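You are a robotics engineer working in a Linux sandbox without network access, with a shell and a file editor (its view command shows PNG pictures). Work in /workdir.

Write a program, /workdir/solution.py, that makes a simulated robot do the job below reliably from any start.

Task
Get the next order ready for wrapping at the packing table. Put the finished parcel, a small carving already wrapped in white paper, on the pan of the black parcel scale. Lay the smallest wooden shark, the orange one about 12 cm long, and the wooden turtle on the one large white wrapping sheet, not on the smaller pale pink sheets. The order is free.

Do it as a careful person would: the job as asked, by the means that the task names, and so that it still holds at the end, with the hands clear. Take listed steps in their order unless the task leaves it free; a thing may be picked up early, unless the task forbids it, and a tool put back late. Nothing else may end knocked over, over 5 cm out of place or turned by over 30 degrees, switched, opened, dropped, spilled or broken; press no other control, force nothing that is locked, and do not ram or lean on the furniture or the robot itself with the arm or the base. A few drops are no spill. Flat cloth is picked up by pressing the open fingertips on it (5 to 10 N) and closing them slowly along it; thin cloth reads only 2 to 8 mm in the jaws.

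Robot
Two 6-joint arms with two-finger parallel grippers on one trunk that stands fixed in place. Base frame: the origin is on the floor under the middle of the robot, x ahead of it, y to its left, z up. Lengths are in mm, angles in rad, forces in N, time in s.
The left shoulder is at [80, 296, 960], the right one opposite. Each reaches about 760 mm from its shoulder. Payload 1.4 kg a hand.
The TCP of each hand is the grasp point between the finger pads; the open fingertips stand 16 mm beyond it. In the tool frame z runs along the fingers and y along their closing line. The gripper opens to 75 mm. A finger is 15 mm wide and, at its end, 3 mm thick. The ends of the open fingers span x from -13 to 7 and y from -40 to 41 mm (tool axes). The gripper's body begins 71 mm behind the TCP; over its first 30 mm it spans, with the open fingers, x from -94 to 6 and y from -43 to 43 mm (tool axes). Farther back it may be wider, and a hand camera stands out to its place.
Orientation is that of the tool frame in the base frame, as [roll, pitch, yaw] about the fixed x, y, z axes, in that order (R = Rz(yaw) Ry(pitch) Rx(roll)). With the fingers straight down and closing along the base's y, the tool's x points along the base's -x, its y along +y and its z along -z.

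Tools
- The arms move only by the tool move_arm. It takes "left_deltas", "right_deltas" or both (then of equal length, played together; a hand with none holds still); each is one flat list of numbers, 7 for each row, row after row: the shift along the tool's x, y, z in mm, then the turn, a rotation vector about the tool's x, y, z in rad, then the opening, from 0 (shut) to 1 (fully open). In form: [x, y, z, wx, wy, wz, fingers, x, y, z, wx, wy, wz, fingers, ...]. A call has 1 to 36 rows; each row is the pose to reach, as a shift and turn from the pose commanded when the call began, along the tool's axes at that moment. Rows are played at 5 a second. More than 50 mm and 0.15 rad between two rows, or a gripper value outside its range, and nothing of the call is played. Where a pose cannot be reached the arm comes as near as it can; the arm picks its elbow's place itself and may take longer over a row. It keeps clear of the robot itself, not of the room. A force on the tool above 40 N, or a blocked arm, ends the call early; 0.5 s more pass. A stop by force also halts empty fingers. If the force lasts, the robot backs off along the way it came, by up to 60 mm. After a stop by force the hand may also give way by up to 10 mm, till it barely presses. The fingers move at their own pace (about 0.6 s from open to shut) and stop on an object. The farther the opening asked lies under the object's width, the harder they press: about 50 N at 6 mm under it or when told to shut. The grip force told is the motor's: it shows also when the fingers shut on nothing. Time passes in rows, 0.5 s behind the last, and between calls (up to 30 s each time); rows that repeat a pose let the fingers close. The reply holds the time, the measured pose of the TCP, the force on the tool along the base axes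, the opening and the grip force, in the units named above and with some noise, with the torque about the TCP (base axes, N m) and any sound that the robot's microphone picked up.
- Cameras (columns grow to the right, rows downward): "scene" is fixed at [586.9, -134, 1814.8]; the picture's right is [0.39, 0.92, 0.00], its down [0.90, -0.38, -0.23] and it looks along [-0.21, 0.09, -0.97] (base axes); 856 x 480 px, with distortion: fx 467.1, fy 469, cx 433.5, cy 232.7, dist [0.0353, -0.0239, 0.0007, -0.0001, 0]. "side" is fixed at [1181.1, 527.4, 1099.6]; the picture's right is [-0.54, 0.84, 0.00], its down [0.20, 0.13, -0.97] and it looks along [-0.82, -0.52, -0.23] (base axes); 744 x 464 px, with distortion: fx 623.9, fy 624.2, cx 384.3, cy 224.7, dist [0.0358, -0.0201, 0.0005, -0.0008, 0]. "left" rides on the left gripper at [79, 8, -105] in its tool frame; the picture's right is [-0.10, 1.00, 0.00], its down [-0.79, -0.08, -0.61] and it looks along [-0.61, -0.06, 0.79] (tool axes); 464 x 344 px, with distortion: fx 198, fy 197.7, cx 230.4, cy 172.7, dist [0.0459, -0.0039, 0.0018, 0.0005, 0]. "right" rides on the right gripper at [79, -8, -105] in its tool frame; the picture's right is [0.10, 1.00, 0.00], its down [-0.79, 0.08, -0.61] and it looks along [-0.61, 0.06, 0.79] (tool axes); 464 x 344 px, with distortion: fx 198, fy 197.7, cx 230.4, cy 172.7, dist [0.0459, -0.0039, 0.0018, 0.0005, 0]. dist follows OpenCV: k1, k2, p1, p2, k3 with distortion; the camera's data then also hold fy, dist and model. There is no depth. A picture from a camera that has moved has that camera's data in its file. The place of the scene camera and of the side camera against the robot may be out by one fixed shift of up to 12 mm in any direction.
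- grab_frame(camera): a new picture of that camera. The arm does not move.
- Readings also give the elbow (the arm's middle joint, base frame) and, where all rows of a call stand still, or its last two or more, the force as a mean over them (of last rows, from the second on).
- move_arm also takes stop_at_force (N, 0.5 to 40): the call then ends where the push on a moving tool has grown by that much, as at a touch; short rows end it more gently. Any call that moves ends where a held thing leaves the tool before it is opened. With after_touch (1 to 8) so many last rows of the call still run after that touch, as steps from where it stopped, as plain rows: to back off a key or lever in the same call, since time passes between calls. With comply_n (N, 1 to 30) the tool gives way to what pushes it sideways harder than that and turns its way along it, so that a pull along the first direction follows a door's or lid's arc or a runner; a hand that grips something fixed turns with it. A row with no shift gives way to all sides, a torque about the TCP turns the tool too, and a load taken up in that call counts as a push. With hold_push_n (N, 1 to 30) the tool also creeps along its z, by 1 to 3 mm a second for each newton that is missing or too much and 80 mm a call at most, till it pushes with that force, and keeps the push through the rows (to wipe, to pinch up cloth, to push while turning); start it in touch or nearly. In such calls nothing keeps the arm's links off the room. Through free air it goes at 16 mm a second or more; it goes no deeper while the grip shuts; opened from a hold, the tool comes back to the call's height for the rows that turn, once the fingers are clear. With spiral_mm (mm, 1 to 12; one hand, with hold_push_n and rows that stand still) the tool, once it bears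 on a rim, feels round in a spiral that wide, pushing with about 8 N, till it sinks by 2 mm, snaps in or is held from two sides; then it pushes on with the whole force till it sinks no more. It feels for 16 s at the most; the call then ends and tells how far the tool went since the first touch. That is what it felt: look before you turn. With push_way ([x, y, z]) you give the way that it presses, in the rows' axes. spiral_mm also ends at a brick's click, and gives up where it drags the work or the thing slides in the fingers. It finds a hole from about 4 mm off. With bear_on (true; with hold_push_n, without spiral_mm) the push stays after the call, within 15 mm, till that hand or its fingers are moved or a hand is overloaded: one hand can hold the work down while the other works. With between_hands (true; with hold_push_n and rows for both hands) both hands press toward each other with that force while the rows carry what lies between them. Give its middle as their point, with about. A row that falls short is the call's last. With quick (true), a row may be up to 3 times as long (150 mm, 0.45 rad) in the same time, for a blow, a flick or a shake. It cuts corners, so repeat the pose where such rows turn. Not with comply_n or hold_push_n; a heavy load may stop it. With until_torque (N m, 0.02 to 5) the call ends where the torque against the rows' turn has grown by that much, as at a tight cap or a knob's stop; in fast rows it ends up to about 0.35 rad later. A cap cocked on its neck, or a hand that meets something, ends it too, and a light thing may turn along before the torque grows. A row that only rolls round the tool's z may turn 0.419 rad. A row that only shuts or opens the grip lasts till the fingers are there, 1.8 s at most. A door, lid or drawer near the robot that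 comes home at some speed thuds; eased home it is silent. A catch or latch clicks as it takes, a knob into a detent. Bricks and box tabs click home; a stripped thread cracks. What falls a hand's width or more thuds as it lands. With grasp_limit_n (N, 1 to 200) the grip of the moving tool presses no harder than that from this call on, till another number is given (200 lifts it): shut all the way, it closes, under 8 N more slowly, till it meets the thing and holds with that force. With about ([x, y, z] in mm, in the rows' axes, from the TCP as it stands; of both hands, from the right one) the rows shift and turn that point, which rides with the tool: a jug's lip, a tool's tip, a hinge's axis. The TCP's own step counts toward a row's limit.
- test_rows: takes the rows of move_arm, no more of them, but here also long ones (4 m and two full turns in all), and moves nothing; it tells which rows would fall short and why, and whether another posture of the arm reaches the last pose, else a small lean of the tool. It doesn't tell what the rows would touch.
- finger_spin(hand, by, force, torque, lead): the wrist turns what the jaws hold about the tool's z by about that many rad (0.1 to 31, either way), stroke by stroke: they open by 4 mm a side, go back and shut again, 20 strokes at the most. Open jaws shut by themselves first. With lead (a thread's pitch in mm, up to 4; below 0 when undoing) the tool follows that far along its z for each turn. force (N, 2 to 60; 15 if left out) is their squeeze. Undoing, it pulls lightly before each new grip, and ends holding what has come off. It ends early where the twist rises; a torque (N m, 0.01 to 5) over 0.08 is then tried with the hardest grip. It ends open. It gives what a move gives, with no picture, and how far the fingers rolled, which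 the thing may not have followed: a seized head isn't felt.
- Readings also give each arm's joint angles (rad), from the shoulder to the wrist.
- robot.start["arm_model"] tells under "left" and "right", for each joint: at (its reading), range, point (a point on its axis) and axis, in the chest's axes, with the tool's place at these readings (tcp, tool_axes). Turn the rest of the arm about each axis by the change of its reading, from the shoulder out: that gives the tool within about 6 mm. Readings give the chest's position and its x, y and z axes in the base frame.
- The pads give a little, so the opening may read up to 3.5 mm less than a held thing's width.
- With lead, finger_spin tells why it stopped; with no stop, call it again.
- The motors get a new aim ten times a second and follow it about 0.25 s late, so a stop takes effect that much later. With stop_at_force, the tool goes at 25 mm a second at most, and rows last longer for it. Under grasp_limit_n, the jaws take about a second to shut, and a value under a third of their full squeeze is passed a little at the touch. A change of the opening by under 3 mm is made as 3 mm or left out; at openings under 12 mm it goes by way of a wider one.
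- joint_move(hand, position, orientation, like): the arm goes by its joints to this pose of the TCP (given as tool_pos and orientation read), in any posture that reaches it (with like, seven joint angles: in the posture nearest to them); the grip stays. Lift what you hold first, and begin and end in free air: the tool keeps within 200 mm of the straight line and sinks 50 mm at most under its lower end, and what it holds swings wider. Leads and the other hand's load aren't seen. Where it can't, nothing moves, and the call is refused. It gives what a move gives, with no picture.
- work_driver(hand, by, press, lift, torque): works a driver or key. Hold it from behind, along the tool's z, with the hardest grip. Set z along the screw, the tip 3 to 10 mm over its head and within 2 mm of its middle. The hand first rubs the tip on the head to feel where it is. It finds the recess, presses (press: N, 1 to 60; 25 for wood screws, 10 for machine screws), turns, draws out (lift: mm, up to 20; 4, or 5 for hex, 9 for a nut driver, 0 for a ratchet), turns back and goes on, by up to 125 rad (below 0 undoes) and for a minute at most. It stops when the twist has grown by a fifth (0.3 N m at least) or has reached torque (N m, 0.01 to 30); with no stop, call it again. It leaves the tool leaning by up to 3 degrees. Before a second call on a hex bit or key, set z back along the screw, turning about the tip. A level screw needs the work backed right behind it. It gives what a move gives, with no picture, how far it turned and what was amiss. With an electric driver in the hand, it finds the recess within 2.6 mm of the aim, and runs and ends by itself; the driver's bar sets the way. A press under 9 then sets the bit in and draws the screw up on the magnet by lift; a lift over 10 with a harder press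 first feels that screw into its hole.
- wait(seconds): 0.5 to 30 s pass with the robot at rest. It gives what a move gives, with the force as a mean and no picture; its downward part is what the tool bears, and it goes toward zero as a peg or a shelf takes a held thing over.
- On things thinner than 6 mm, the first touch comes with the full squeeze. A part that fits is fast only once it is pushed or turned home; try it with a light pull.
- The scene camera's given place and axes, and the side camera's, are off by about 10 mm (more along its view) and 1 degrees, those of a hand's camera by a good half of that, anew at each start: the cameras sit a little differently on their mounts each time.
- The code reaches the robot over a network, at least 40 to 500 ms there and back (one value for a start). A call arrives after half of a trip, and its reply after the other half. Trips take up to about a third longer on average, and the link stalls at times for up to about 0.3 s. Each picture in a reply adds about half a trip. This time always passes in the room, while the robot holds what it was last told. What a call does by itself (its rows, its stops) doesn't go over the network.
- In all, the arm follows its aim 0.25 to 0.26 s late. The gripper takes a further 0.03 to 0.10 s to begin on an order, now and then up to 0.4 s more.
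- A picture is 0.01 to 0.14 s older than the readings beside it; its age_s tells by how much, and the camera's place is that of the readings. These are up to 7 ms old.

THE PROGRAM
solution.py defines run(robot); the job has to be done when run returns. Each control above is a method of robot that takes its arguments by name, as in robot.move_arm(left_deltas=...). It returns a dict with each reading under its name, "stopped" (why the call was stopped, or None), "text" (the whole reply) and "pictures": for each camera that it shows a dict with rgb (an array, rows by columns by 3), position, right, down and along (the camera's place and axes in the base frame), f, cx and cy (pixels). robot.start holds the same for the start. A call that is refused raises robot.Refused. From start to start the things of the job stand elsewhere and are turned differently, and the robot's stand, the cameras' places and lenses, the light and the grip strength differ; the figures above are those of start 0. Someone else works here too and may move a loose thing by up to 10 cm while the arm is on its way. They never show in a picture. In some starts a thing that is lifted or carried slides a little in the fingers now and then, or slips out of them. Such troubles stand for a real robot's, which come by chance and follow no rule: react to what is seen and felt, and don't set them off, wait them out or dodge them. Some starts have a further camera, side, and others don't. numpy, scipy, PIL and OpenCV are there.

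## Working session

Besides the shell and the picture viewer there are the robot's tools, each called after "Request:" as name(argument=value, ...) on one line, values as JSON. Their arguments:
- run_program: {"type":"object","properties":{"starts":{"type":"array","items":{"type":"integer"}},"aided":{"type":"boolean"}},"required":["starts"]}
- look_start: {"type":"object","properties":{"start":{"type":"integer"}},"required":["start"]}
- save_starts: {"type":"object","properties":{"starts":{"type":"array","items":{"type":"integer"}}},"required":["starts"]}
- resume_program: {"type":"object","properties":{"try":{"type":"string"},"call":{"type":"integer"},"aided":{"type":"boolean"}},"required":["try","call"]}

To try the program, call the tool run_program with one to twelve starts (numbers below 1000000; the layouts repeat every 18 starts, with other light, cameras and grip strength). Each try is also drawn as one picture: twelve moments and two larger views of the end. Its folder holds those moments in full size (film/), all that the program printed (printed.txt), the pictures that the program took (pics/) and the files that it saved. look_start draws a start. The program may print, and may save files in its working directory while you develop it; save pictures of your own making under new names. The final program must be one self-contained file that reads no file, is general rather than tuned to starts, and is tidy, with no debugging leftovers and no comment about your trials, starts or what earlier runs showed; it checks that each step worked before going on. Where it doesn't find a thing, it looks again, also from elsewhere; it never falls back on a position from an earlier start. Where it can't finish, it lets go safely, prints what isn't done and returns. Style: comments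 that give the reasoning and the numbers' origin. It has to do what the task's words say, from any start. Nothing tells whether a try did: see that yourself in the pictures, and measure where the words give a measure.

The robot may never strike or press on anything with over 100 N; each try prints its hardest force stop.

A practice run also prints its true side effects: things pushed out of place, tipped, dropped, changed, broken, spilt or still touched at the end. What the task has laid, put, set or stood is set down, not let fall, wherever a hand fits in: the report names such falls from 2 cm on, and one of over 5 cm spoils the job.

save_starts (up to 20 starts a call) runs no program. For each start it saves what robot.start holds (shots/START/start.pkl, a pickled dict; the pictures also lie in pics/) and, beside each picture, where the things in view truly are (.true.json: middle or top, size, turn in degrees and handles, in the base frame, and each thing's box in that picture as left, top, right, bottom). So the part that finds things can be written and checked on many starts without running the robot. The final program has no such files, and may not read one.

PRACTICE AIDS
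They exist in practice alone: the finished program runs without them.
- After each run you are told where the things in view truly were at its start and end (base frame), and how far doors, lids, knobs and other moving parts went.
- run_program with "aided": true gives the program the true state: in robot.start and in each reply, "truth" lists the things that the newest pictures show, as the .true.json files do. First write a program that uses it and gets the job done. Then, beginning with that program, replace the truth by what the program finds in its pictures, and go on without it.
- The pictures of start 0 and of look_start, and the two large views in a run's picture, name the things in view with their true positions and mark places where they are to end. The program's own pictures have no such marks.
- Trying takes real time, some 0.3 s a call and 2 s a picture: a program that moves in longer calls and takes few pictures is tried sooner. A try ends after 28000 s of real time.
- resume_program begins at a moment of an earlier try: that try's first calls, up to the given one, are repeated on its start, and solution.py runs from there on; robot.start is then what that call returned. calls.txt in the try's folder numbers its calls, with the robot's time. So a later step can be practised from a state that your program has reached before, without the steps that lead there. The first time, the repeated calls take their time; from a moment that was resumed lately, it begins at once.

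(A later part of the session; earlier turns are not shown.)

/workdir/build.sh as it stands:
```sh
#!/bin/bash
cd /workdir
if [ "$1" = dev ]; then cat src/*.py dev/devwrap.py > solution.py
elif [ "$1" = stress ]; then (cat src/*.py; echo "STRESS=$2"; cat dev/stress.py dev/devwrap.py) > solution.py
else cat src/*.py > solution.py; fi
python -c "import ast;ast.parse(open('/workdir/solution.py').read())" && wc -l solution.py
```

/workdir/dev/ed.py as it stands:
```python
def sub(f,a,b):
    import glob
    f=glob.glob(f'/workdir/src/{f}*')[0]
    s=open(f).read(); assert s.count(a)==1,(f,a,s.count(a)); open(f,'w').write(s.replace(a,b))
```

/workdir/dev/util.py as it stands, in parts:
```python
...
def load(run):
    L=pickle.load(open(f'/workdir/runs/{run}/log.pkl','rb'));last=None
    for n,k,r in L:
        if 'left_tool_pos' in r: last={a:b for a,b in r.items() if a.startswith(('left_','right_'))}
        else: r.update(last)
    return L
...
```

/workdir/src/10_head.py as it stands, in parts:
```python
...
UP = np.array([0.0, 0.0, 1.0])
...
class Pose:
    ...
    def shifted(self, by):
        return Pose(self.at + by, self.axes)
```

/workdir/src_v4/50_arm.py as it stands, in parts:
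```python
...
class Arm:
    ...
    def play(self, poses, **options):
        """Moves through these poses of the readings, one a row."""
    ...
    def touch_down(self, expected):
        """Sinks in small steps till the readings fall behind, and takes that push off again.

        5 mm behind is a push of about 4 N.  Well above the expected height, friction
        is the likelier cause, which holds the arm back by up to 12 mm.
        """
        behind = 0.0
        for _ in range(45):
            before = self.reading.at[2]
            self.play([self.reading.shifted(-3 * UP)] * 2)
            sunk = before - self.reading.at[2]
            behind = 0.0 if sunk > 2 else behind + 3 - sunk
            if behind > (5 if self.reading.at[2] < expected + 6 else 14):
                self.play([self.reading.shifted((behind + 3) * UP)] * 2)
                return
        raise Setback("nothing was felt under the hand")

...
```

```bash
cd /workdir; cat src/30_fit.py src/40_table.py
```

```text
# ---------------------------------------------------------------- fitting outlines

@dataclass
class Doubt:
    """How far a camera's height (mm) and tilt (rad) may be out, and how much less of an outline will do."""
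    height: float
    tilt: float
    lenience: float = 0.0


SCENE_DOUBT = Doubt(10, 0.02)           # the scene camera is out by about 10 mm and 1 degree,
HAND_DOUBT = Doubt(12, 0.05)            # a hand by up to a centimetre and 2 to 6 degrees
# Where a thing is expected, or has just been seen, there is little to mistake for it.
AIM_DOUBT = Doubt(12, 0.05, 0.1)
TRACK_DOUBT = Doubt(6, 0.02, 0.25)


@dataclass(order=True)
class Fit:
    """A pose, and the share of the outline that lies on edges there."""
    share: float
    pose: Pose = field(compare=False)


def rim(parts, pose, view, spacing):
    """Points of these parts that lie on their outline in this view, and the outward normals in the picture."""
    eye = pose.local(view.camera.at)
    angles = np.linspace(0, 2 * np.pi, 28, endpoint=False)[:, None, None]
    hulls, points, normals, owners = [], [], [], []
    for number, part in enumerate(parts):
        # Scaled to a unit ball, an ellipsoid's rim is the circle that the eye's tangents touch.
        towards = unit((eye - part[:, :3]) / part[:, 3:])
        across = unit(np.cross(towards, [0.36, 0.48, 0.8]))
        rims = part[:, :3] + part[:, 3:] * (np.cos(angles) * across + np.sin(angles) * np.cross(towards, across))
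        rims = rims.reshape(-1, 3)
        flat = view.flat(pose.place(rims)) * view.focal
        order = cv2.convexHull(flat.astype(np.float32), returnPoints=False)[:, 0]
        order = np.r_[order, order[0]]
        sides = np.diff(flat[order], axis=0)
        run = np.r_[0, np.cumsum(np.linalg.norm(sides, axis=1))]
        steps = np.linspace(0, run[-1], int(np.clip(run[-1] / spacing, 4, 200)), endpoint=False)
        outward = unit(sides[:, ::-1] * [1, -1])
        hulls.append((outward, (outward * flat[order[:-1]]).sum(axis=1)))
        points.append(np.stack([np.interp(steps, run, column) for column in rims[order].T], axis=1))
        normals.append(outward[np.searchsorted(run, steps, side="right") - 1])
        owners.append(np.full(len(steps), number))
    points, normals, owners = map(np.concatenate, (points, normals, owners))
    flat = view.flat(pose.place(points)) * view.focal
    free = np.ones(len(points), bool)
    for number, (outward, reach) in enumerate(hulls):
        # Where two parts share a stretch of outline, the earlier one keeps it.
        free &= (flat @ outward.T - reach).max(axis=1) > np.where(owners > number, 0.3, -0.3)
    return points[free], normals[free]


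def outline(shape, pose, view, spacing=3.0):
    """The rim of the shape and of its panels, with a point every so many pixels."""
    points, normals = rim(shape.parts, pose, view, spacing)
    if shape.panels:
        inner, inward = rim(shape.panels, pose, view, spacing)
        points, normals = np.r_[points, inner], np.r_[normals, -inward]
    return points, normals


def edges_near(shape, view, pixels, normals, reach):
    """How far along each normal the shape's edge lies (pixels), and how clear it is (0 to 1)."""
    offsets = np.arange(-reach - 1.5, reach + 1.6, 0.5)
    spots = pixels[:, None] + offsets[:, None] * normals[:, None]
    profiles = view.cues(shape, spots)
    step = (profiles[..., :-6] - profiles[..., 6:]).max(axis=0)      # inside less outside, 3 pixels apart
    if shape.faint:               # a sharp edge counts if it runs within about 30 degrees of the outline
        sharp = sample(view.sharp, spots[:, 3:-3]) * (normals @ [1, -1j])[:, None] ** 2
        step = np.maximum(step, 5 * sharp.real - 2 * np.abs(sharp))
    offsets = offsets[3:-3]
    # A faint edge close by beats a strong one far off.
    best = (np.tanh(step / 2) * np.exp(-0.5 * (offsets / reach) ** 2)).argmax(axis=1)
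    around = np.maximum(step, 0) ** 3 * (np.abs(offsets - offsets[best, None]) <= 1.5) + 1e-12
    return (around @ offsets) / around.sum(axis=1), step[np.arange(len(best)), best].clip(0, 1)


def refine(shape, pose, view, expected, spreads):
    """Fits the outline to the picture, from a pose near the right one.

    The spreads tell how far the pose may be from the expected one: three along
    the base's axes, then three about the thing's own.
    Hidden stretches of the outline count 0.4, neither for nor against the fit.
    """
    swell, share = 0.0, 0.0       # blur makes an outline wider or narrower all round
    stiffness = np.r_[spreads, 0.5] ** -2.0
    close = np.linalg.norm(pose.at - view.camera.at) < 160           # there a millimetre is over a pixel
    for reach in (16, 12) * int(close) + (8, 6, 4, 3, 3, 2.5):
        local, normals = outline(shape, pose, view)
        points = pose.place(local)
        pixels = view.project(points)
        seen = (sample(view.clear, pixels + 2 * normals) > 0.99) & (sample(view.clear, pixels - 2 * normals) > 0.99)
        if seen.sum() < max(15, 0.4 * len(seen)):
            return Fit(0.0, pose)
        points, pixels, normals = points[seen], pixels[seen], normals[seen]
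        miss, clearness = edges_near(shape, view, pixels + swell * normals, normals, reach)
        share = (np.sum(clearness * (np.abs(miss) < 1.5)) + 0.4 * np.sum(~seen)) / len(seen)
        by_shift = ((view.project(points + np.eye(3)[:, None]) - pixels) * normals).sum(axis=-1).T
        slopes = np.c_[by_shift, np.cross(points - pose.at, by_shift) @ pose.axes, np.ones(len(points))]
        wanted = np.r_[expected.at - pose.at, turn_of(pose.axes.T @ expected.axes), -swell]
        change = np.zeros(7)
        for _ in range(4):
            # Neighbouring points err alike, so each counts as good to 1.5 pixels only.
            weights = clearness / (1 + ((miss - slopes @ change) / (reach / 3)) ** 2) / 1.5 ** 2
            change = np.linalg.solve(slopes.T * weights @ slopes + np.diag(stiffness),
                                     slopes.T * weights @ miss + stiffness * wanted)
        pose = Pose(pose.at + change[:3], pose.axes @ turn(change[3:6]))
        swell += change[6]
    # A fit that has to strain the height or tilt has probably caught a wrong edge.
    return Fit(share - 0.015 * np.sum(stiffness[:6] * wanted[:6] ** 2), pose)


def edge_plans(shape, view, grid):
    """The edges under a level grid as complex numbers that point outward, and the factor on each plan's angles."""
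    pixels = view.project(grid)
    plans = [(-3 * slope(ndimage.gaussian_filter(cue, 1)), 1) for cue in view.cues(shape, pixels)]
    if shape.faint:
        sharp = sample(ndimage.gaussian_filter(view.sharp, 1), pixels)
        normals = np.sqrt(sharp).real * slope(pixels[..., 0]) + np.sqrt(sharp).imag * slope(pixels[..., 1])
        plans.append((5 * ndimage.gaussian_filter(np.abs(sharp) * np.exp(2j * np.angle(normals)), 1), 2))
    seen = ndimage.minimum_filter(sample(view.clear, pixels), 5)
    return [(np.exp(1j * np.angle(plan)) * np.tanh(np.abs(plan)) * seen, factor) for plan, factor in plans]


def channels(numbers):
    """Complex numbers as a picture of two channels, for OpenCV."""
    return np.stack([numbers.real, numbers.imag], axis=-1).astype(np.float32)


def search(shape, view, near, radius, yaws, count):
    """The level poses round a point whose outlines best follow edges in the picture, best first."""
    pitch, half = shape.radius / 20, 30           # cells of the plan view, and half a pattern in cells
    level = near[2] + shape.height / 3
    dx, dy = (pitch * np.arange(-cells, cells + 1) for cells in (radius / pitch * np.ones(2)).astype(int) + half)
    grid = level_grid(near[0] + dx, near[1] + dy, level)
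    plans = [(channels(plan), factor) for plan, factor in edge_plans(shape, view, grid)]
    scores = []
    for yaw in yaws:
        pose = Pose(near, turn(yaw * UP))
        points, normals = outline(shape, pose, view, pitch * view.focal[0] / np.linalg.norm(near - view.camera.at))
        flat = view.flat(pose.place(points))
        spots = view.on_level(flat, level)
        along = view.on_level(flat + 1e-3 * normals[:, ::-1] * [-1, 1], level) - spots
        cells = np.rint((spots - near)[:, :2] / pitch).clip(-half, half).astype(int) + half
        matches = []
        for plan, factor in plans:
            pattern = np.zeros((2 * half + 1, 2 * half + 1), complex)
            np.add.at(pattern, tuple(cells.T), (unit(along) @ [1, -1j, 0]) ** factor / len(cells))
            matches.append(cv2.matchTemplate(plan, channels(pattern), cv2.TM_CCORR))
        scores.append(np.max(matches, axis=0))
    best_yaw, score = np.argmax(scores, axis=0), np.max(scores, axis=0)
    peaks = np.argwhere((score == ndimage.maximum_filter(score, 7)) & (score >= 0.6 * score.max()))
    peaks = peaks[np.argsort(-score[tuple(peaks.T)])[:count]]
    return [Pose(near + [dx[i + half], dy[j + half], 0], turn(yaws[best_yaw[i, j]] * UP)) for i, j in peaks]


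def has_its_colours(thing, view, pose):
    """Whether what lies within an outline is like the thing.  The carvings' outlines are telling enough."""
    def usual(measure, face):
        return np.median(view.on_face(measure, pose, face))

    if thing is PARCEL:           # neither the black scale nor brown cardboard
        return usual(view.light, PARCEL_TOP) > -1.35 and usual(view.paper, PARCEL_TOP) > -0.3
    if thing is SCALE:            # its display is about three times as bright as its body; a dark box has none
        return usual(view.light, DISPLAY) - usual(view.light, SCALE_TOP) > 0.6 and usual(view.red, SCALE_TOP) < 0.25
    return True


def find(thing, view, near, radius, doubt, yaw=None):
    """The fits of the thing that are good enough, within the radius of a point on what it lies on.

    Without a yaw the thing may lie any way round.
    """
    spreads = [30, 30, doubt.height, doubt.tilt, doubt.tilt, 0.3]
    fits = []
    for shape in thing.shapes:
        if yaw is None:
            roughs = search(shape, view, near, radius, np.arange(0, 360, 10) * DEG, 10 if shape.faint else 5)
            # The rough search easily mistakes head for tail, and the sides of the nearly square scale for its ends.
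            flips = np.arange(0, 360, 90 if thing is SCALE else 180) * DEG
            guesses = []
            areas = [(rough.at, shape.radius / 2.5, rough.yaw + flip) for rough, flip in product(roughs, flips)]
        else:
            guesses, areas = [Pose(near, turn(yaw * UP))], [(near, radius, yaw)]
        for at, within, middle in areas:
            guesses += search(shape, view, at, within, middle + np.arange(-12, 13, 4) * DEG, 5 if shape.faint else 3)
        fits += [refine(shape, guess, view, guess, spreads) for guess in guesses]
    least = thing.least_share[view.close] - doubt.lenience
    return [fit for fit in fits if fit.share > least and has_its_colours(thing, view, fit.pose)]


# ---------------------------------------------------------------- the table

CELL = 3.0                                                  # about a pixel of the scene camera
XS, YS = np.arange(190, 1000, CELL), np.arange(-600, 750, CELL)      # a little more than the arms reach
MIDDLE, EXTENT = np.array([570.0, 90.0, TABLE_Z]), np.array([330, 590])      # of where things are looked for
HEAP_HEIGHT = 65.0                # of the big carvings that are not in the order
CARTON_HEIGHT = 275.0             # the big carton stands along the cloth's right edge,
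CARTON_GAP = 38.0                 # this far from it


def largest_patch(mask, least_width):
    """The largest piece of the mask, without what is narrower than so many mm."""
    disc = cv2.getStructuringElement(cv2.MORPH_ELLIPSE, (int(least_width / CELL) | 1,) * 2)
    labels, _ = ndimage.label(cv2.morphologyEx(mask.astype(np.uint8), cv2.MORPH_OPEN, disc))
    return labels == 1 + np.bincount(labels.ravel(), minlength=2)[1:].argmax()


def hull_of(cells):
    """The mask of the convex hull of these cells (row, column)."""
    mask = np.zeros((len(XS), len(YS)), np.uint8)
    if len(cells):
        cv2.fillConvexPoly(mask, cv2.convexHull(np.rint(cells[:, ::-1]).astype(np.int32)), 1)
    return mask > 0


def depth_in(mask):
    """For each cell, how far inside the mask it lies (mm); below 0 outside."""
    if not mask.any():
        return np.full(mask.shape, -1000.0)
    return CELL * (ndimage.distance_transform_edt(mask) - ndimage.distance_transform_edt(~mask))


def white_sheet(cloth, whiteness):
    """The depth inside the white sheet, or None.  The pink sheets are redder and smaller.

    In strong light some of the cloth is as white, so only what lies within
    the best fit of the sheet's outline counts.
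    """
    core = ndimage.binary_erosion(cloth, iterations=4)
    if not core.any():
        return None
    # Carried on beyond the cloth, so that the cloth's own border makes no edge.
    _, nearest = ndimage.distance_transform_edt(~core, return_indices=True)
    whiteness = cv2.GaussianBlur(whiteness, (0, 0), 1.5)[tuple(nearest)]
    low, high = np.percentile(whiteness[cloth], [45, 92])      # the sheet is a sixth to a half of the cloth in view
    white = np.tanh((2 * whiteness - low - high) / (high - low + 1e-3)).astype(np.float32)
    steps = cloth * (white - cv2.blur(white, (15, 15)) + 0.02 * white)      # above 0 just inside a white rim
    fits, half = [], int(300 / CELL)
    for yaw in np.arange(0, 360, 3) * DEG:
        corners = SHEET @ turn(yaw * UP)[:2, :2].T / CELL
        inside = hull_of(corners + half)[:2 * half + 1, :2 * half + 1].astype(np.float32)
        scores = cv2.filter2D(steps, -1, inside, borderType=cv2.BORDER_CONSTANT)
        fits.append((scores.max(), corners + np.unravel_index(scores.argmax(), scores.shape)))
    within = hull_of(max(fits, key=lambda fit: fit[0])[1])
    sheet = hull_of(np.argwhere(largest_patch(within & ndimage.binary_fill_holes(cloth & (white > 0)), 70)))
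    return depth_in(sheet) if sheet.sum() * CELL ** 2 > 250 ** 2 else None      # half of it


class Table:
    """A plan of the table from one picture: the cloth, the sheet, the things and what is in the way.

    The plan is drawn where the camera puts things; `shift` leads from there to
    where the hands find them.
    """

    def __init__(self, view, doubt, earlier=None):
        self.shift = np.zeros(3)
        # A hand's camera is turned forward, and shows things large enough only within 25 cm of that.
        self.area = (view.on_level(np.array([[0, -0.35]]), TABLE_Z)[0], 250) if view.close else (MIDDLE, EXTENT)
        self.level = TABLE_Z          # the table's height by the readings of the hand that has last looked
        pixels = view.project(level_grid(XS, YS, TABLE_Z))
        seen = sample(view.clear, pixels) > 0.99
        light, red = sample(view.light, pixels), cv2.GaussianBlur(sample(view.red, pixels), (0, 0), 1.5)
        # The floor, the cartons and the scale are all darker than the cloth by over a quarter.
        pale = seen & (light > np.percentile(light[seen], 80) - 0.3)
        cloth_red = np.median(red[pale])
        cloth = largest_patch(pale & (red < cloth_red + 0.1), 20)
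        self.top = depth_in(hull_of(np.argwhere(cloth)))
        self.sheet = white_sheet(cloth, 0.2 * light + sample(view.paper, pixels))
        # A parcel can hide too much of the scale's outline; then the last look at the scale holds.
        self.poses = {SCALE: earlier.poses[SCALE]} if earlier and SCALE in earlier.poses else {}
        self.find_scale(view, doubt)
        self.find_order(view, doubt)
        # Seen aslant, the top of the heap lies beside its foot, so both heights are drawn.
        high_red = sample(view.red, view.project(level_grid(XS, YS, TABLE_Z + HEAP_HEIGHT / 2)))
        heap = (np.maximum(red, high_red) > cloth_red + 0.2) & (self.top > 45)
        self.obstacles = {thing: self.obstacle(thing, pose) for thing, pose in self.poses.items()}
        for depth, _ in self.obstacles.values():
            heap &= depth < -25
        self.obstacles["heap"] = depth_in(ndimage.binary_opening(heap)), TABLE_Z + HEAP_HEIGHT
        self.obstacles["carton"] = depth_in(self.carton(cloth)), TABLE_Z + CARTON_HEIGHT
        if earlier:
            self.shift = earlier.shift

    def carton(self, cloth):
        """The mask of where the big carton stands.  It is as brown as the floor, so the cloth's edge has to tell."""
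        rows = cloth.any(axis=1)
        if not rows.any():
            return cloth
        right_edge = np.percentile(YS[cloth[rows].argmax(axis=1)], 20)
        if SCALE in self.poses:   # a shadow can cut off the cloth's edge, which lies 2 cm beyond the scale
            right_edge = min(right_edge, self.poses[SCALE].place(SCALE.footprint)[:, 1].min() - 15)
        near_edge = np.percentile(XS[cloth[:, cloth.any(axis=0)].argmax(axis=0)], 30)
        return (XS[:, None] > near_edge + 30) & (YS < right_edge - CARTON_GAP)

    def find_scale(self, view, doubt):
        """The scale stands at a corner of the cloth and hides that corner, so it counts as part of the table."""
        known = self.poses.get(SCALE)
        fits = find(SCALE, view, known.at, 110, doubt, known.yaw) if known else find(SCALE, view, *self.area, doubt)
        # Glare or a dark background can hide half of its outline, so how black it is inside counts as much.
        fits = [Fit(fit.share + np.mean(view.on_face(view.light, fit.pose, SCALE_TOP) < -0.7), fit.pose)
                for fit in fits if self.inside(fit.pose.at) > -65]
        if fits:
            scale = max(fits).pose
            self.poses[SCALE] = Pose.lying(*scale.at[:2], scale.yaw)
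        if SCALE in self.poses:
            corners = self.cells(self.poses[SCALE].place(SCALE.footprint))
            self.top = depth_in(hull_of(np.r_[np.argwhere(self.top > 0), corners]))

    def find_order(self, view, doubt):
        """Looks on the table alone: beyond it lie other carvings, dark boxes and the white arms."""
        if self.top.max() <= 0:
            return
        room = view.hull(level_grid(XS, YS, TABLE_Z)[self.top > -60])
        view.clear *= cv2.fillConvexPoly(np.zeros_like(view.clear), room, 1)
        for thing in ORDER:
            fits = [fit for fit in find(thing, view, *self.area, doubt) if self.bears(fit.pose, TABLE_Z)]
            if SCALE in self.poses:
                pan = self.poses[SCALE].place(PAN)
                fits += [fit for fit in find(thing, view, pan, 130, doubt) if self.bears(fit.pose, pan[2])]
            if thing is PARCEL:
                fits = [Fit(fit.share - self.dullness(view, fit.pose), fit.pose) for fit in fits]
            if fits and max(fits).share > thing.least_share[view.close]:
                pose = max(fits).pose
                self.poses[thing] = Pose.lying(*pose.at[:2], pose.yaw, self.floor_at(pose.at))

    def dullness(self, view, pose):
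        """How much it speaks against a parcel there that its top is no brighter than the cloth round it.

        The outline alone also suits the streaked strip along the table's edge.
        Farther in it may lie on the sheet, and a hand that looks casts its shade on it.
        """
        if view.close:
            return 0.0
        top, around = view.on_face(view.light, pose, PARCEL_TOP), view.on_face(view.light, pose, (0, 0, 0, 110, 110))
        darker = max(np.percentile(around, 75), -0.35) - np.median(top)      # on the scale there is little cloth near
        return 1.0 if darker > 0.4 else 0.25 * (darker > -0.05 and self.inside(pose.at) < 95)

    def bears(self, pose, level):
        """Whether a thing could lie there at that height.  At the scale's rim either height will do."""
        around = pose.at + 15 * np.array([[1, 1, 0], [1, -1, 0], [-1, 1, 0], [-1, -1, 0]])
        return self.inside(pose.at) > -15 and level in map(self.floor_at, around)

    def inside(self, point):
        """How far inside the table's edge a point lies."""
        return self.read(self.top, point[None])[0]

    def cells(self, points):
        """The rows and columns of the plan under these points."""
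        return (points[..., :2] - self.shift[:2] - [XS[0], YS[0]]) / CELL

    def read(self, plan, points):
        """A map's values under these points."""
        cells = self.cells(points)
        return ndimage.map_coordinates(plan, [cells[..., 0], cells[..., 1]], order=1, mode="nearest")

    def obstacle(self, thing, pose):
        """The depth inside a thing's footprint, and the height of its top."""
        return depth_in(hull_of(self.cells(pose.place(thing.footprint)))), pose.at[2] + thing.height

    def where(self, thing):
        """Where the hands will find a thing."""
        return self.poses[thing].shifted(self.shift)

    def enter(self, thing, pose):
        """Notes where a hand has seen a thing."""
        self.poses[thing] = pose.shifted(-self.shift)
        self.obstacles[thing] = self.obstacle(thing, pose)
        if thing is not SCALE:
            self.level = TABLE_Z + pose.at[2] - self.floor_at(pose.at)

    def floor_at(self, point):
        """The height on which a thing lies there."""
        if SCALE in self.poses and (np.abs(self.where(SCALE).local(point)) < SCALE.footprint.max(axis=0))[:2].all():
            return TABLE_Z + PAN[2]
        return TABLE_Z

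    def gaps(self, points, radii, but):
        """The least gap between each set of balls and all that stands on the table, but for some things."""
        gaps = [np.maximum(-self.read(depth, points), points[..., 2] - top) - radii
                for key, (depth, top) in self.obstacles.items() if key not in but]
        return np.min(gaps, axis=(0, -1))

    def in_place(self, thing):
        """Whether a thing is seen to lie where the task wants it."""
        if thing not in self.poses:
            return False
        pose = self.where(thing)
        if thing is PARCEL:       # the pan is 140 mm square, so its middle is then well on it
            return SCALE in self.poses and np.linalg.norm(self.where(SCALE).local(pose.at)[:2] - PAN[:2]) < 30
        return self.sheet is not None and self.read(self.sheet, pose.place(thing.footprint)).min() > 0
```

```bash
cd /workdir; cat src/60_plan.py
```

```text
# ---------------------------------------------------------------- planning
#
# Each choice is the cheapest of many candidates.  A cost of 1 is a small
# drawback; what cannot be done costs IMPOSSIBLE.

IMPOSSIBLE = 1e4
HOVER = 95.0                      # over the grip: high enough to clear the heap and see 10 cm all round
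CARRY = 29.0                      # low, so that a slip does no harm, yet clear if it slides 2 cm in the fingers


def short_of(values, wanted, least):
    """The cost of having less room than wanted: 9 at the least that will do."""
    return (3 * np.maximum(wanted - values, 0) / (wanted - least)) ** 2 + IMPOSSIBLE * (values < least)


def fingertips(opening):
    """The ends of the fingers as balls in the tool's frame."""
    half = 37.5 * opening + 2
    corners = (-5, half, 14), (5, half, 14), (-20, half + 6, -11), (4, half + 6, -11)
    return np.array([[x, side * y, z, 3] for x, y, z in corners for side in (1, -1)], float)


def hardship(arm, table, stances, balls, but):
    """The cost of stances near the arm's limits, or that bring the hand or these balls near something."""
    cost = short_of(arm.slack(stances), 50, 6)
    if table is not None:
        balls = np.r_[HAND, balls]
        points = carried(stances, balls[:, :3])
        cost += short_of(table.gaps(points, balls[:, 3], but), 30, -6)
        cost += short_of((points[..., 2] - balls[:, 3])[..., :len(HAND)].min(axis=-1) - table.level, 35, 10)
    return cost


def grip_stances(thing, along, twist, lean, roll):
    """Stances in the thing's frame: the fingers' axis through its waist, the lower tip just off the table."""
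    tips = np.maximum(thing.tip_height, 2 + 37.5 * thing.opening * np.abs(np.sin(roll)))
    z = tips + 16 * np.cos(lean) + 6.5 * np.abs(np.sin(lean))
    stances = np.stack(np.broadcast_arrays(along, 0, 12, twist, lean, roll), axis=-1).astype(float)
    return drawn_back(stances, (z - 12)[..., None])


def on_thing(grips, at, yaw):
    """Stances given in the frame of a thing that lies there, in the base frame."""
    x, y, cos, sin = grips[..., 0], grips[..., 1], np.cos(yaw), np.sin(yaw)
    return np.stack(np.broadcast_arrays(
        at[..., 0] + x * cos - y * sin, at[..., 1] + x * sin + y * cos, at[..., 2] + grips[..., 2],
        yaw + grips[..., 3], grips[..., 4], grips[..., 5]), axis=-1)


def resting_places(table, thing):
    """Places and yaws where the thing would be as the task wants it, with a cost for each."""
    yaws = np.arange(0, 360, 15) * DEG
    if thing is PARCEL:
        scale = table.where(SCALE)
        # Square to the pan it leaves the most room all round.
        return np.tile(scale.place(PAN), (len(yaws), 1)), scale.yaw + yaws, np.sin(2 * yaws) ** 2
    spots = level_grid(XS, YS, TABLE_Z)[::5, ::5][table.sheet[::5, ::5] > thing.radius] + table.shift
    at, yaws = np.repeat(spots, len(yaws), axis=0), np.tile(yaws, len(spots))
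    corners = on_thing(np.c_[thing.footprint, 0 * thing.footprint], at[:, None], yaws[:, None])[..., :3]
    cost = short_of(table.read(table.sheet, corners).min(axis=1), 60, 12)
    cost += short_of(table.gaps(corners, 0, [thing]), 50, 10)
    for other in (SHARK, TURTLE):
        if other is not thing and other in table.poses and not table.in_place(other):
            away = np.linalg.norm(at - table.where(other).at, axis=1)
            cost += (away.max(initial=0) - away) / 60                   # leave the near side to the one still to come
    keep = cost < IMPOSSIBLE
    return at[keep], yaws[keep], cost[keep]


def choose_place(arm, table, thing, grip, places):
    """The cost and the stance of the best set-down from this grip."""
    at, yaws, cost = places
    # A thing gripped with some roll settles square between the jaws or rocks level on release.
    stances = arm.unwound(on_thing(grip * [1, 1, 1, 1, 1, 0], at, yaws))
    near = arm.slack(stances) > 0
    if not near.any():
        return IMPOSSIBLE, None
    stances, tips = stances[near], fingertips(thing.opening)
    # The scale is what the parcel is set on, not something to keep off.
    but = (thing, SCALE) if thing is PARCEL else (thing,)
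    cost = cost[near] + hardship(arm, table, stances, tips, but)
    cost += hardship(arm, table, raised(stances, CARRY), tips, but) / 3
    return cost.min(), stances[cost.argmin()]


def choose_grip(arm, table, thing):
    """The cost of the best way to take the thing and set it down, and the grip in the thing's frame."""
    pose = table.where(thing)
    along, flip, twist, lean, roll = np.array(list(product(
        thing.grip_at, (0, 180), (0, -7, 7, -14, 14), range(-15, 46, 5), (0, -5, 5, -10, 10, -16, 16, -24, 24)))).T
    grips = grip_stances(thing, along, (flip + twist) * DEG, lean * DEG, roll * DEG)
    stances = arm.unwound(on_thing(grips, pose.at, pose.yaw))
    tips = fingertips(thing.opening)
    cost = ((along - thing.grip_at[0]) / 12) ** 2 + (twist / 5) ** 2 + (lean / 22) ** 2 + (roll / 4) ** 2
    cost += np.abs(stances[:, 3] - arm.stance[3]) / 2          # no needless turn
    under = SCALE if table.floor_at(pose.at) > TABLE_Z else None
    cost += hardship(arm, table, stances, tips, (thing, under))
    for lifted in (raised(stances, CARRY), drawn_back(stances, HOVER)):
        cost += hardship(arm, table, lifted, tips, (thing, under)) / 3
    places = resting_places(table, thing)
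    best_cost, best, tried = IMPOSSIBLE / 3, None, set()
    for number in np.argsort(cost):
        if cost[number] >= best_cost:
            break
        if lean[number] not in tried:                          # where it can be set down depends on the lean
            tried.add(lean[number])
            total = cost[number] + choose_place(arm, table, thing, grips[number], places)[0]
            if total < best_cost:
                best_cost, best = total, grips[number]
    return best_cost, best


def choose_way(arm, table, start, goal, balls, but=(), over_table=False):
    """The cost and the corner of the best way of two straight legs."""
    start, goal = arm.unwound(start), arm.unwound(goal)
    steps = np.arange(-200, 201, 25)
    rises = [0] if over_table else [0, abs(goal[2] - start[2]) / 2]      # an empty hand may keep to the higher level
    dx, dy, turned, high = np.array(list(product(steps, steps, (0.5, 0, 1), rises))).T
    corners = np.c_[(start + goal)[:3] / 2 + np.c_[dx, dy, high], start[3:] + turned[:, None] * (goal - start)[3:]]
    ways = np.concatenate([np.linspace(start, corners, 10)[1:], np.linspace(corners, goal, 10)[1:-1]])
    length = np.linalg.norm((corners - start)[:, :3], axis=1) + np.linalg.norm((goal - corners)[:, :3], axis=1)
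    cost = hardship(arm, table, ways, balls, but)
    if over_table:                # what slips must not land on the floor
        cost += short_of(table.read(table.top, ways), 70, -15)
    cost = (1 + cost.mean(axis=0)) * (length + 50) / 100 + np.abs(turned - 0.5) / 5 + np.hypot(dx, dy) / 1000
    return cost.min(), corners[cost.argmin()]
```

```bash
cd /workdir; cat > dev/td.py <<'E'
import sys,glob,os; sys.path.insert(0,'/workdir/dev')
from util import *
for pre in sys.argv[1:]:
  for d in sorted(glob.glob(f'/workdir/runs/{pre}*')):
    run=os.path.basename(d)
    if not os.path.exists(d+'/log.pkl'): continue
    L=load(run); seq=[]
    for i,(n,k,r) in enumerate(L+[('x',{}, {})]):
        if 'touch_down' in r.get('stack',''):
            side='left' if 'left_deltas' in k else 'right'
            if not seq: seq=[L[i-1][2][side+'_tool_pos'][2]]; i0=i; F=[]
            seq.append(r[side+'_tool_pos'][2]); F.append(r[side+'_wrist_force'][2]); w=r[side+'_grip_width']
        elif seq:
            print(run,i0,side[0],f'w{w:.0f}',f'{seq[0]:.0f}->{seq[-2]:.0f}',' '.join(f'{x:.1f}' for x in -np.diff(seq)),'| F',f'{F[0]:.0f} {F[-2]:.0f}')
            seq=[]
E
python dev/td.py 015 016 017
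```

```text
015_start100 29 r w50 816->786 2.2 1.5 1.5 0.3 1.4 2.7 3.9 2.4 3.4 3.8 2.2 2.3 2.0 0.2 0.7 -0.8 | F -1 4
015_start100 73 l w22 800->774 2.7 1.2 2.6 2.2 2.8 3.3 2.3 3.5 3.6 2.0 0.2 0.2 -0.7 | F 1 3
015_start100 114 l w45 800->768 2.1 2.5 2.1 2.7 3.7 1.9 3.1 3.2 2.2 3.1 3.0 1.1 0.6 0.2 -0.8 | F 0 5
015_start101 29 r w50 816->785 1.2 2.0 2.3 2.8 3.0 3.9 3.0 2.9 1.9 3.2 3.1 0.7 0.3 0.2 -0.4 | F 0 6
015_start101 74 l w21 800->770 2.7 2.5 1.4 1.8 2.6 3.0 3.1 3.7 4.4 1.5 2.6 0.1 0.1 -0.3 | F 1 3
015_start101 116 l w45 801->765 2.5 1.7 2.9 -0.4 4.0 4.7 1.3 3.6 3.3 1.7 3.2 4.9 1.9 1.1 -0.0 -0.4 | F 1 2
015_start102 30 r w50 814->781 0.7 0.5 3.0 2.7 4.2 2.0 2.8 2.1 3.9 2.6 2.7 3.9 0.8 0.3 0.3 -0.7 | F 0 8
015_start102 73 l w22 802->771 2.1 -0.1 3.5 0.9 2.5 3.6 3.8 3.8 2.3 1.8 3.6 2.1 0.1 0.5 -0.4 | F 1 4
015_start102 128 l w46 799->772 1.6 2.7 2.5 1.4 3.3 2.6 2.5 3.6 3.1 3.1 0.9 0.2 0.2 -0.6 | F 1 4
015_start103 40 l w21 803->775 0.6 4.3 0.8 4.6 1.7 3.5 2.3 3.8 3.2 2.5 0.1 0.3 -0.6 | F 1 5
015_start103 87 l w45 798->767 1.0 4.0 2.1 2.1 4.4 1.5 3.2 3.8 2.1 2.3 3.0 0.4 1.0 0.3 -0.7 | F 1 6
015_start103 133 r w49 814->785 0.3 1.2 0.8 0.3 3.0 2.0 3.6 2.9 2.9 3.6 3.5 1.7 1.9 0.7 0.9 -0.2 | F -0 4
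015_start25 29 r w50 814->779 0.1 0.8 2.9 3.3 2.7 3.9 4.0 2.2 3.2 3.0 3.0 2.3 1.7 0.9 1.1 -0.7 | F 0 4
015_start25 78 l w21 800->768 1.6 1.3 6.2 2.0 1.3 2.5 5.5 2.3 1.8 3.0 3.0 0.3 0.8 -0.0 -0.7 | F 1 4
015_start25 123 l w45 801->771 3.5 2.2 1.0 3.1 5.8 1.2 2.5 1.3 4.3 2.6 2.4 0.1 0.2 -0.4 | F 1 4
015_start26 50 l w22 802->765 2.2 2.9 3.7 2.3 3.9 1.6 0.4 4.4 4.1 1.7 3.0 3.0 3.3 0.7 0.2 -0.1 | F 1 2
015_start26 115 r w50 814->793 -2.0 1.9 1.6 4.0 4.3 2.9 2.3 2.1 0.4 1.2 0.5 0.3 1.1 0.1 -4.1 | F 0 7
015_start26 157 l w45 799->770 2.9 0.9 3.7 0.1 5.3 2.6 4.3 2.6 0.6 5.1 0.6 0.1 -0.2 | F 1 3
015_start30 27 r w50 820->789 0.3 1.1 1.0 2.7 3.3 3.4 2.8 3.7 1.1 3.5 2.6 4.5 0.7 0.2 -0.5 | F 0 6
015_start30 67 l w21 802->775 3.4 1.5 2.8 1.0 4.0 1.9 1.9 4.0 1.8 4.5 0.5 -0.3 -0.5 | F 1 4
015_start30 108 l w45 798->772 2.2 2.2 1.7 3.8 2.2 1.9 2.7 3.8 4.0 1.5 0.1 0.2 -0.7 | F 0 5
015_start38 28 r w49 821->790 1.0 1.8 1.4 2.1 3.7 3.5 1.8 3.5 2.4 3.5 3.2 2.0 1.0 0.2 -0.4 | F -0 6
015_start38 70 l w21 800->776 2.0 2.3 1.1 5.0 1.0 2.0 3.4 3.5 0.2 0.9 0.2 0.7 0.7 0.6 -0.9 | F -0 7
015_start38 145 l w45 799->767 1.2 1.5 3.7 1.8 3.7 3.5 2.7 3.5 2.5 2.9 3.6 0.5 0.9 0.2 -0.6 | F 0 5
016_start103 51 l w21 800->776 0.1 3.4 1.5 1.5 3.0 3.6 3.4 2.3 3.4 1.3 0.2 0.2 -0.6 | F 0 4
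016_start103 93 l w44 799->780 2.1 3.6 0.6 1.9 3.0 3.4 1.8 0.2 0.2 0.5 1.1 0.2 0.3 -1.1 | F 0 8
016_start103 134 r w50 819->787 0.5 1.3 0.2 1.3 2.1 3.5 2.8 3.6 2.4 2.5 3.0 3.0 2.2 2.0 0.5 0.3 -0.6 | F -0 5
016_start104 29 r w50 817->783 2.8 0.4 1.4 1.2 2.3 4.2 1.8 3.4 2.8 2.7 2.6 3.0 3.2 0.3 0.8 1.3 -0.5 | F -1 6
016_start104 74 l w22 799->772 2.4 1.9 1.6 2.5 4.1 2.3 3.1 2.9 3.9 2.2 0.3 0.2 -0.5 | F 0 4
016_start104 114 l w46 797->770 2.0 0.3 3.6 1.6 2.7 3.6 3.0 3.1 3.6 1.5 1.8 0.2 -0.5 | F 0 4
016_start105 51 l w22 800->775 0.4 3.1 2.1 4.0 2.3 5.0 0.9 4.0 2.8 0.5 0.1 -0.4 | F 1 4
016_start105 90 l w45 799->772 1.2 1.7 4.1 2.9 1.8 2.9 3.0 3.9 3.5 1.0 0.2 0.4 -0.5 | F 1 6
016_start105 130 r w51 820->802 -0.2 0.4 2.3 3.8 2.8 3.2 4.1 0.9 0.1 0.1 -0.1 1.2 0.1 -0.7 | F 3 11
016_start106 28 r w50 819->793 0.8 0.8 1.6 1.4 3.7 3.2 3.0 3.9 1.9 3.2 1.5 0.4 0.4 -0.9 | F -0 6
016_start106 70 l w22 801->774 2.2 1.0 0.9 4.2 2.1 4.2 3.4 5.6 1.4 1.6 -0.0 -0.3 | F 1 3
016_start106 123 l w45 800->770 2.2 3.1 1.4 2.8 3.5 2.4 3.3 2.2 1.8 2.6 3.7 0.2 0.2 -0.4 | F 2 4
016_start107 29 r w50 819->788 -0.5 0.3 2.6 3.0 3.1 2.6 3.5 3.3 1.6 4.4 3.3 2.7 0.9 0.3 0.1 -1.2 | F -0 6
016_start107 71 l w21 801->778 2.4 2.0 1.5 2.3 3.5 0.1 3.7 4.4 1.7 0.2 0.5 -0.6 | F 1 3
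016_start107 116 l w45 798->770 0.8 2.9 3.0 1.8 5.3 1.7 1.1 4.7 1.9 3.5 0.4 0.6 1.1 -0.5 | F 1 5
016_start108 46 l w22 799->770 2.5 1.4 3.2 0.9 3.5 3.9 1.8 1.2 5.3 2.1 2.2 0.1 0.4 -0.4 | F 1 3
016_start108 89 l w45 800->768 2.6 3.0 2.2 1.3 2.8 4.2 1.4 2.8 3.6 4.0 2.1 0.8 0.7 0.1 -0.5 | F 0 5
016_start108 133 r w50 818->775 1.1 -0.1 1.9 3.5 2.3 3.5 2.6 2.9 3.1 2.7 4.5 2.5 2.1 4.3 2.1 2.7 0.6 0.7 0.6 -0.1 | F -1 6
016_start109 29 r w50 821->789 1.4 1.5 0.7 1.9 3.6 3.0 3.6 2.8 2.9 3.0 2.2 2.9 0.5 1.1 0.3 -0.8 | F 0 8
016_start109 73 l w22 801->772 3.4 1.2 2.1 1.4 3.2 4.5 1.8 5.5 1.9 0.9 3.0 0.3 0.2 -0.6 | F 0 4
016_start109 112 l w45 800->769 1.9 2.7 3.3 2.0 2.9 1.9 3.3 2.4 2.5 3.9 2.9 0.4 0.5 -0.8 | F 1 5
016_start26 43 l w21 800->772 3.0 1.1 3.9 2.1 2.8 2.8 4.7 0.1 3.8 3.5 -0.0 0.2 -0.5 | F 0 3
016_start26 84 l w45 801->769 0.3 5.0 2.3 4.0 2.1 2.8 3.9 3.3 1.3 3.4 2.9 0.5 0.3 -0.3 | F 0 3
016_start26 126 r w50 818->796 -1.0 3.4 1.7 3.9 2.2 3.2 2.1 3.3 1.4 0.2 0.5 0.3 0.8 0.3 -4.2 | F 1 10
017_start110 46 l w22 784->772 2.2 3.8 3.1 1.0 1.3 0.2 -0.6 | F 1 4
017_start110 108 r w50 817->795 0.9 0.8 1.4 1.5 2.9 2.5 2.8 0.2 1.5 1.1 3.2 0.9 2.1 0.1 0.2 -0.4 | F -1 9
017_start110 155 l w21 798->776 2.4 2.3 1.4 3.4 2.7 3.0 3.2 2.2 0.4 0.5 -0.5 | F 2 3
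017_start110 192 l w45 800->768 1.6 2.4 2.9 1.9 3.0 3.0 3.0 2.6 3.3 3.7 2.6 1.6 0.2 0.2 -0.7 | F 0 5
017_start111 62 l w45 793->768 1.9 4.5 2.7 3.5 3.5 3.2 2.4 2.7 0.1 0.2 -0.5 | F 2 4
017_start111 97 r w50 802->774 4.6 2.4 2.2 3.1 2.0 3.0 4.0 3.5 2.5 0.2 0.2 -0.6 | F 1 3
017_start111 140 l w22 801->770 2.7 2.7 1.7 1.6 2.9 3.4 2.4 1.7 2.7 4.7 3.8 0.8 0.2 0.2 -0.6 | F -1 3
017_start111 185 l w45 804->775 3.1 1.9 1.3 2.9 3.6 2.3 3.3 2.2 4.0 2.6 1.0 0.2 0.2 -0.7 | F -0 6
017_start111 229 r w50 816->790 1.5 0.8 0.4 1.1 1.3 3.5 3.1 3.0 3.3 2.8 2.4 1.7 0.3 0.5 -0.7 | F -0 6
017_start112 46 l w22 780->768 2.3 2.2 3.8 2.8 0.9 0.2 0.2 -0.6 | F 1 5
017_start112 114 r w49 815->790 0.5 0.9 1.2 0.7 2.7 4.6 2.4 2.5 3.2 2.6 2.0 0.3 1.7 -0.0 -1.0 | F -1 6
017_start112 161 l w0 807->778 0.1 0.2 2.2 2.9 2.4 2.3 4.1 2.6 3.1 1.8 3.4 3.0 1.2 -6.4 | F -0 1
017_start112 196 l w46 800->768 3.5 2.2 2.6 2.7 2.7 1.8 2.9 4.1 2.3 2.6 3.1 1.3 0.1 0.4 -0.4 | F -0 5
017_start112 234 l w22 798->791 1.0 -0.0 1.6 1.1 0.5 0.4 2.0 -0.2 | F -1 1
017_start113 99 r w50 818->799 -0.0 0.6 0.9 4.1 2.8 2.7 0.5 0.8 0.8 0.7 1.7 2.1 0.4 0.2 0.4 -0.1 0.2 0.2 -1.8 | F 0 13
017_start113 143 l w22 800->771 0.3 2.2 5.7 3.3 3.3 2.2 4.6 3.6 1.7 1.0 0.5 0.2 | F 1 1
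017_start113 209 l w45 808->770 2.5 1.9 1.8 2.5 2.8 3.8 2.2 4.3 2.8 3.1 2.7 4.1 2.0 0.7 0.2 -0.5 | F 1 4
017_start114 100 r w49 821->792 0.5 1.6 1.7 0.9 3.6 3.0 3.9 3.5 3.3 3.6 2.5 1.4 0.2 0.2 -0.5 | F -1 7
017_start114 139 l w22 799->768 2.8 1.7 1.6 2.0 4.5 1.6 1.4 4.0 4.8 1.6 2.9 2.0 0.3 0.1 -0.6 | F 0 5
017_start114 176 l w46 796->768 1.9 1.6 2.5 3.6 2.0 2.3 4.2 2.7 1.9 3.0 1.9 0.1 0.3 -0.2 | F 1 5
017_start115 27 r w50 773->762 4.2 3.3 1.7 1.7 0.4 -0.8 | F 0 2
017_start115 111 r w50 816->779 -0.2 -0.4 3.9 3.4 3.1 3.4 2.3 2.9 3.4 3.7 2.3 3.2 2.1 2.3 0.7 0.7 0.7 -1.7 | F 0 5
017_start115 153 l w22 802->768 2.6 4.7 2.7 -0.6 2.7 3.2 4.2 3.3 2.2 3.1 1.5 4.0 0.3 0.2 -0.5 | F 0 4
017_start115 194 l w46 800->771 3.8 1.4 2.2 3.6 1.7 4.3 2.6 2.2 4.5 2.4 0.1 0.2 -0.4 | F 1 3
```

```bash
cd /workdir; cat dev/ed.py; python - <<'E'
import sys; sys.path.insert(0,'dev')
from ed import sub
sub('50','''        5 mm behind is a push of about 4 N.  Well above the expected height, friction
        is the likelier cause, which holds the arm back by up to 12 mm.
        """
        behind = 0.0
        for _ in range(45):
            before = self.reading.at[2]
            self.play([self.reading.shifted(-3 * UP)] * 2)
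            sunk = before - self.reading.at[2]
            behind = 0.0 if sunk > 2 else behind + 3 - sunk
            if behind > (5 if self.reading.at[2] < expected + 6 else 14):
''','''        5 mm behind is a push of about 4 N.  Well above the expected height, friction is
        the likelier cause: it holds the arm back by up to 8 mm, and by twice that on
        the first centimetre, where joints that have been lifting have to turn back.
        """
        behind, top = 0.0, self.reading.at[2]
        for _ in range(45):
            before = self.reading.at[2]
            self.play([self.reading.shifted(-3 * UP)] * 2)
            height = self.reading.at[2]
            behind = 0.0 if before - height > 2 else behind + 3 - (before - height)
            if behind > (5 if height < expected + 6 else 14 if height < top - 10 else 25):
''')
E
./build.sh stress "{'parcel':.4,'shark':.2,'turtle':.2}"; cat dev/res.py; cat dev/track.py
```

```text
def sub(f,a,b):
    import glob
    f=glob.glob(f'/workdir/src/{f}*')[0]
    s=open(f).read(); assert s.count(a)==1,(f,a,s.count(a)); open(f,'w').write(s.replace(a,b))
1313 solution.py
"""res.py prefix : a line for each run"""
import sys;sys.path.insert(0,'/workdir/dev')
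from util import *
import re,os
for d in sorted(glob.glob(f'/workdir/runs/{sys.argv[1]}*'),key=lambda d:(d.split('_start')[0],int(d.split('start')[-1]))):
    P=open(d+'/printed.txt').read().strip().split('\n')
    print(os.path.basename(d),len(open(d+'/calls.txt').readlines()),'calls |',' | '.join(p[:70] for p in P))
"""track.py prefix : what the truth tells of each run"""
import sys,os;sys.path.insert(0,'/workdir/dev')
from util import *
NM={'wooden orange shark carving':'shark','wooden turtle carving':'turtle','carving wrapped in paper':'parcel','parcel scale':'scale','white wrapping sheet':'sheet'}
Z={'shark':768,'turtle':762,'parcel':766}
for d in sorted(glob.glob(f'/workdir/runs/{sys.argv[1]}*'),key=lambda d:(d.split('_start')[0],int(d.split('start')[-1]))):
    L=pickle.load(open(d+'/log.pkl','rb'));last={};top={};ev=[];first={}
    for i,(n,k,r) in enumerate(L):
        for t in r.get('truth',[]):
            if t['name'] not in NM: continue
            nm=NM[t['name']];v=np.array([*t['centre'],t.get('yaw',0),t.get('tilt',0)]).astype(int);first.setdefault(nm,v)
            if nm in Z: top[nm]=max(top.get(nm,0),int(v[2]-Z[nm]))
            if nm in last:
                o=last[nm];dd=np.linalg.norm((v-o)[:2]);held=nm in Z and 'carry' in r.get('stack','')
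                if dd>12 and not held: ev.append(f'#{i} {nm} moved {o.tolist()}->{v.tolist()}')
                elif nm in Z and o[2]-v[2]>12 and 'left the tool' in (r.get('stopped') or '') or nm in Z and abs(v[4]-o[4])>20: ev.append(f'#{i} {nm} fell {o.tolist()}->{v.tolist()}')
            last[nm]=v
    print(os.path.basename(d),'high',top,'pan miss',(last['parcel']-last['scale'])[:2]-[17,0],'sheet',(last['sheet']-first['sheet'])[:2],'scale',(last['scale']-first['scale'])[:2],*['\n    '+e for e in ev])
```

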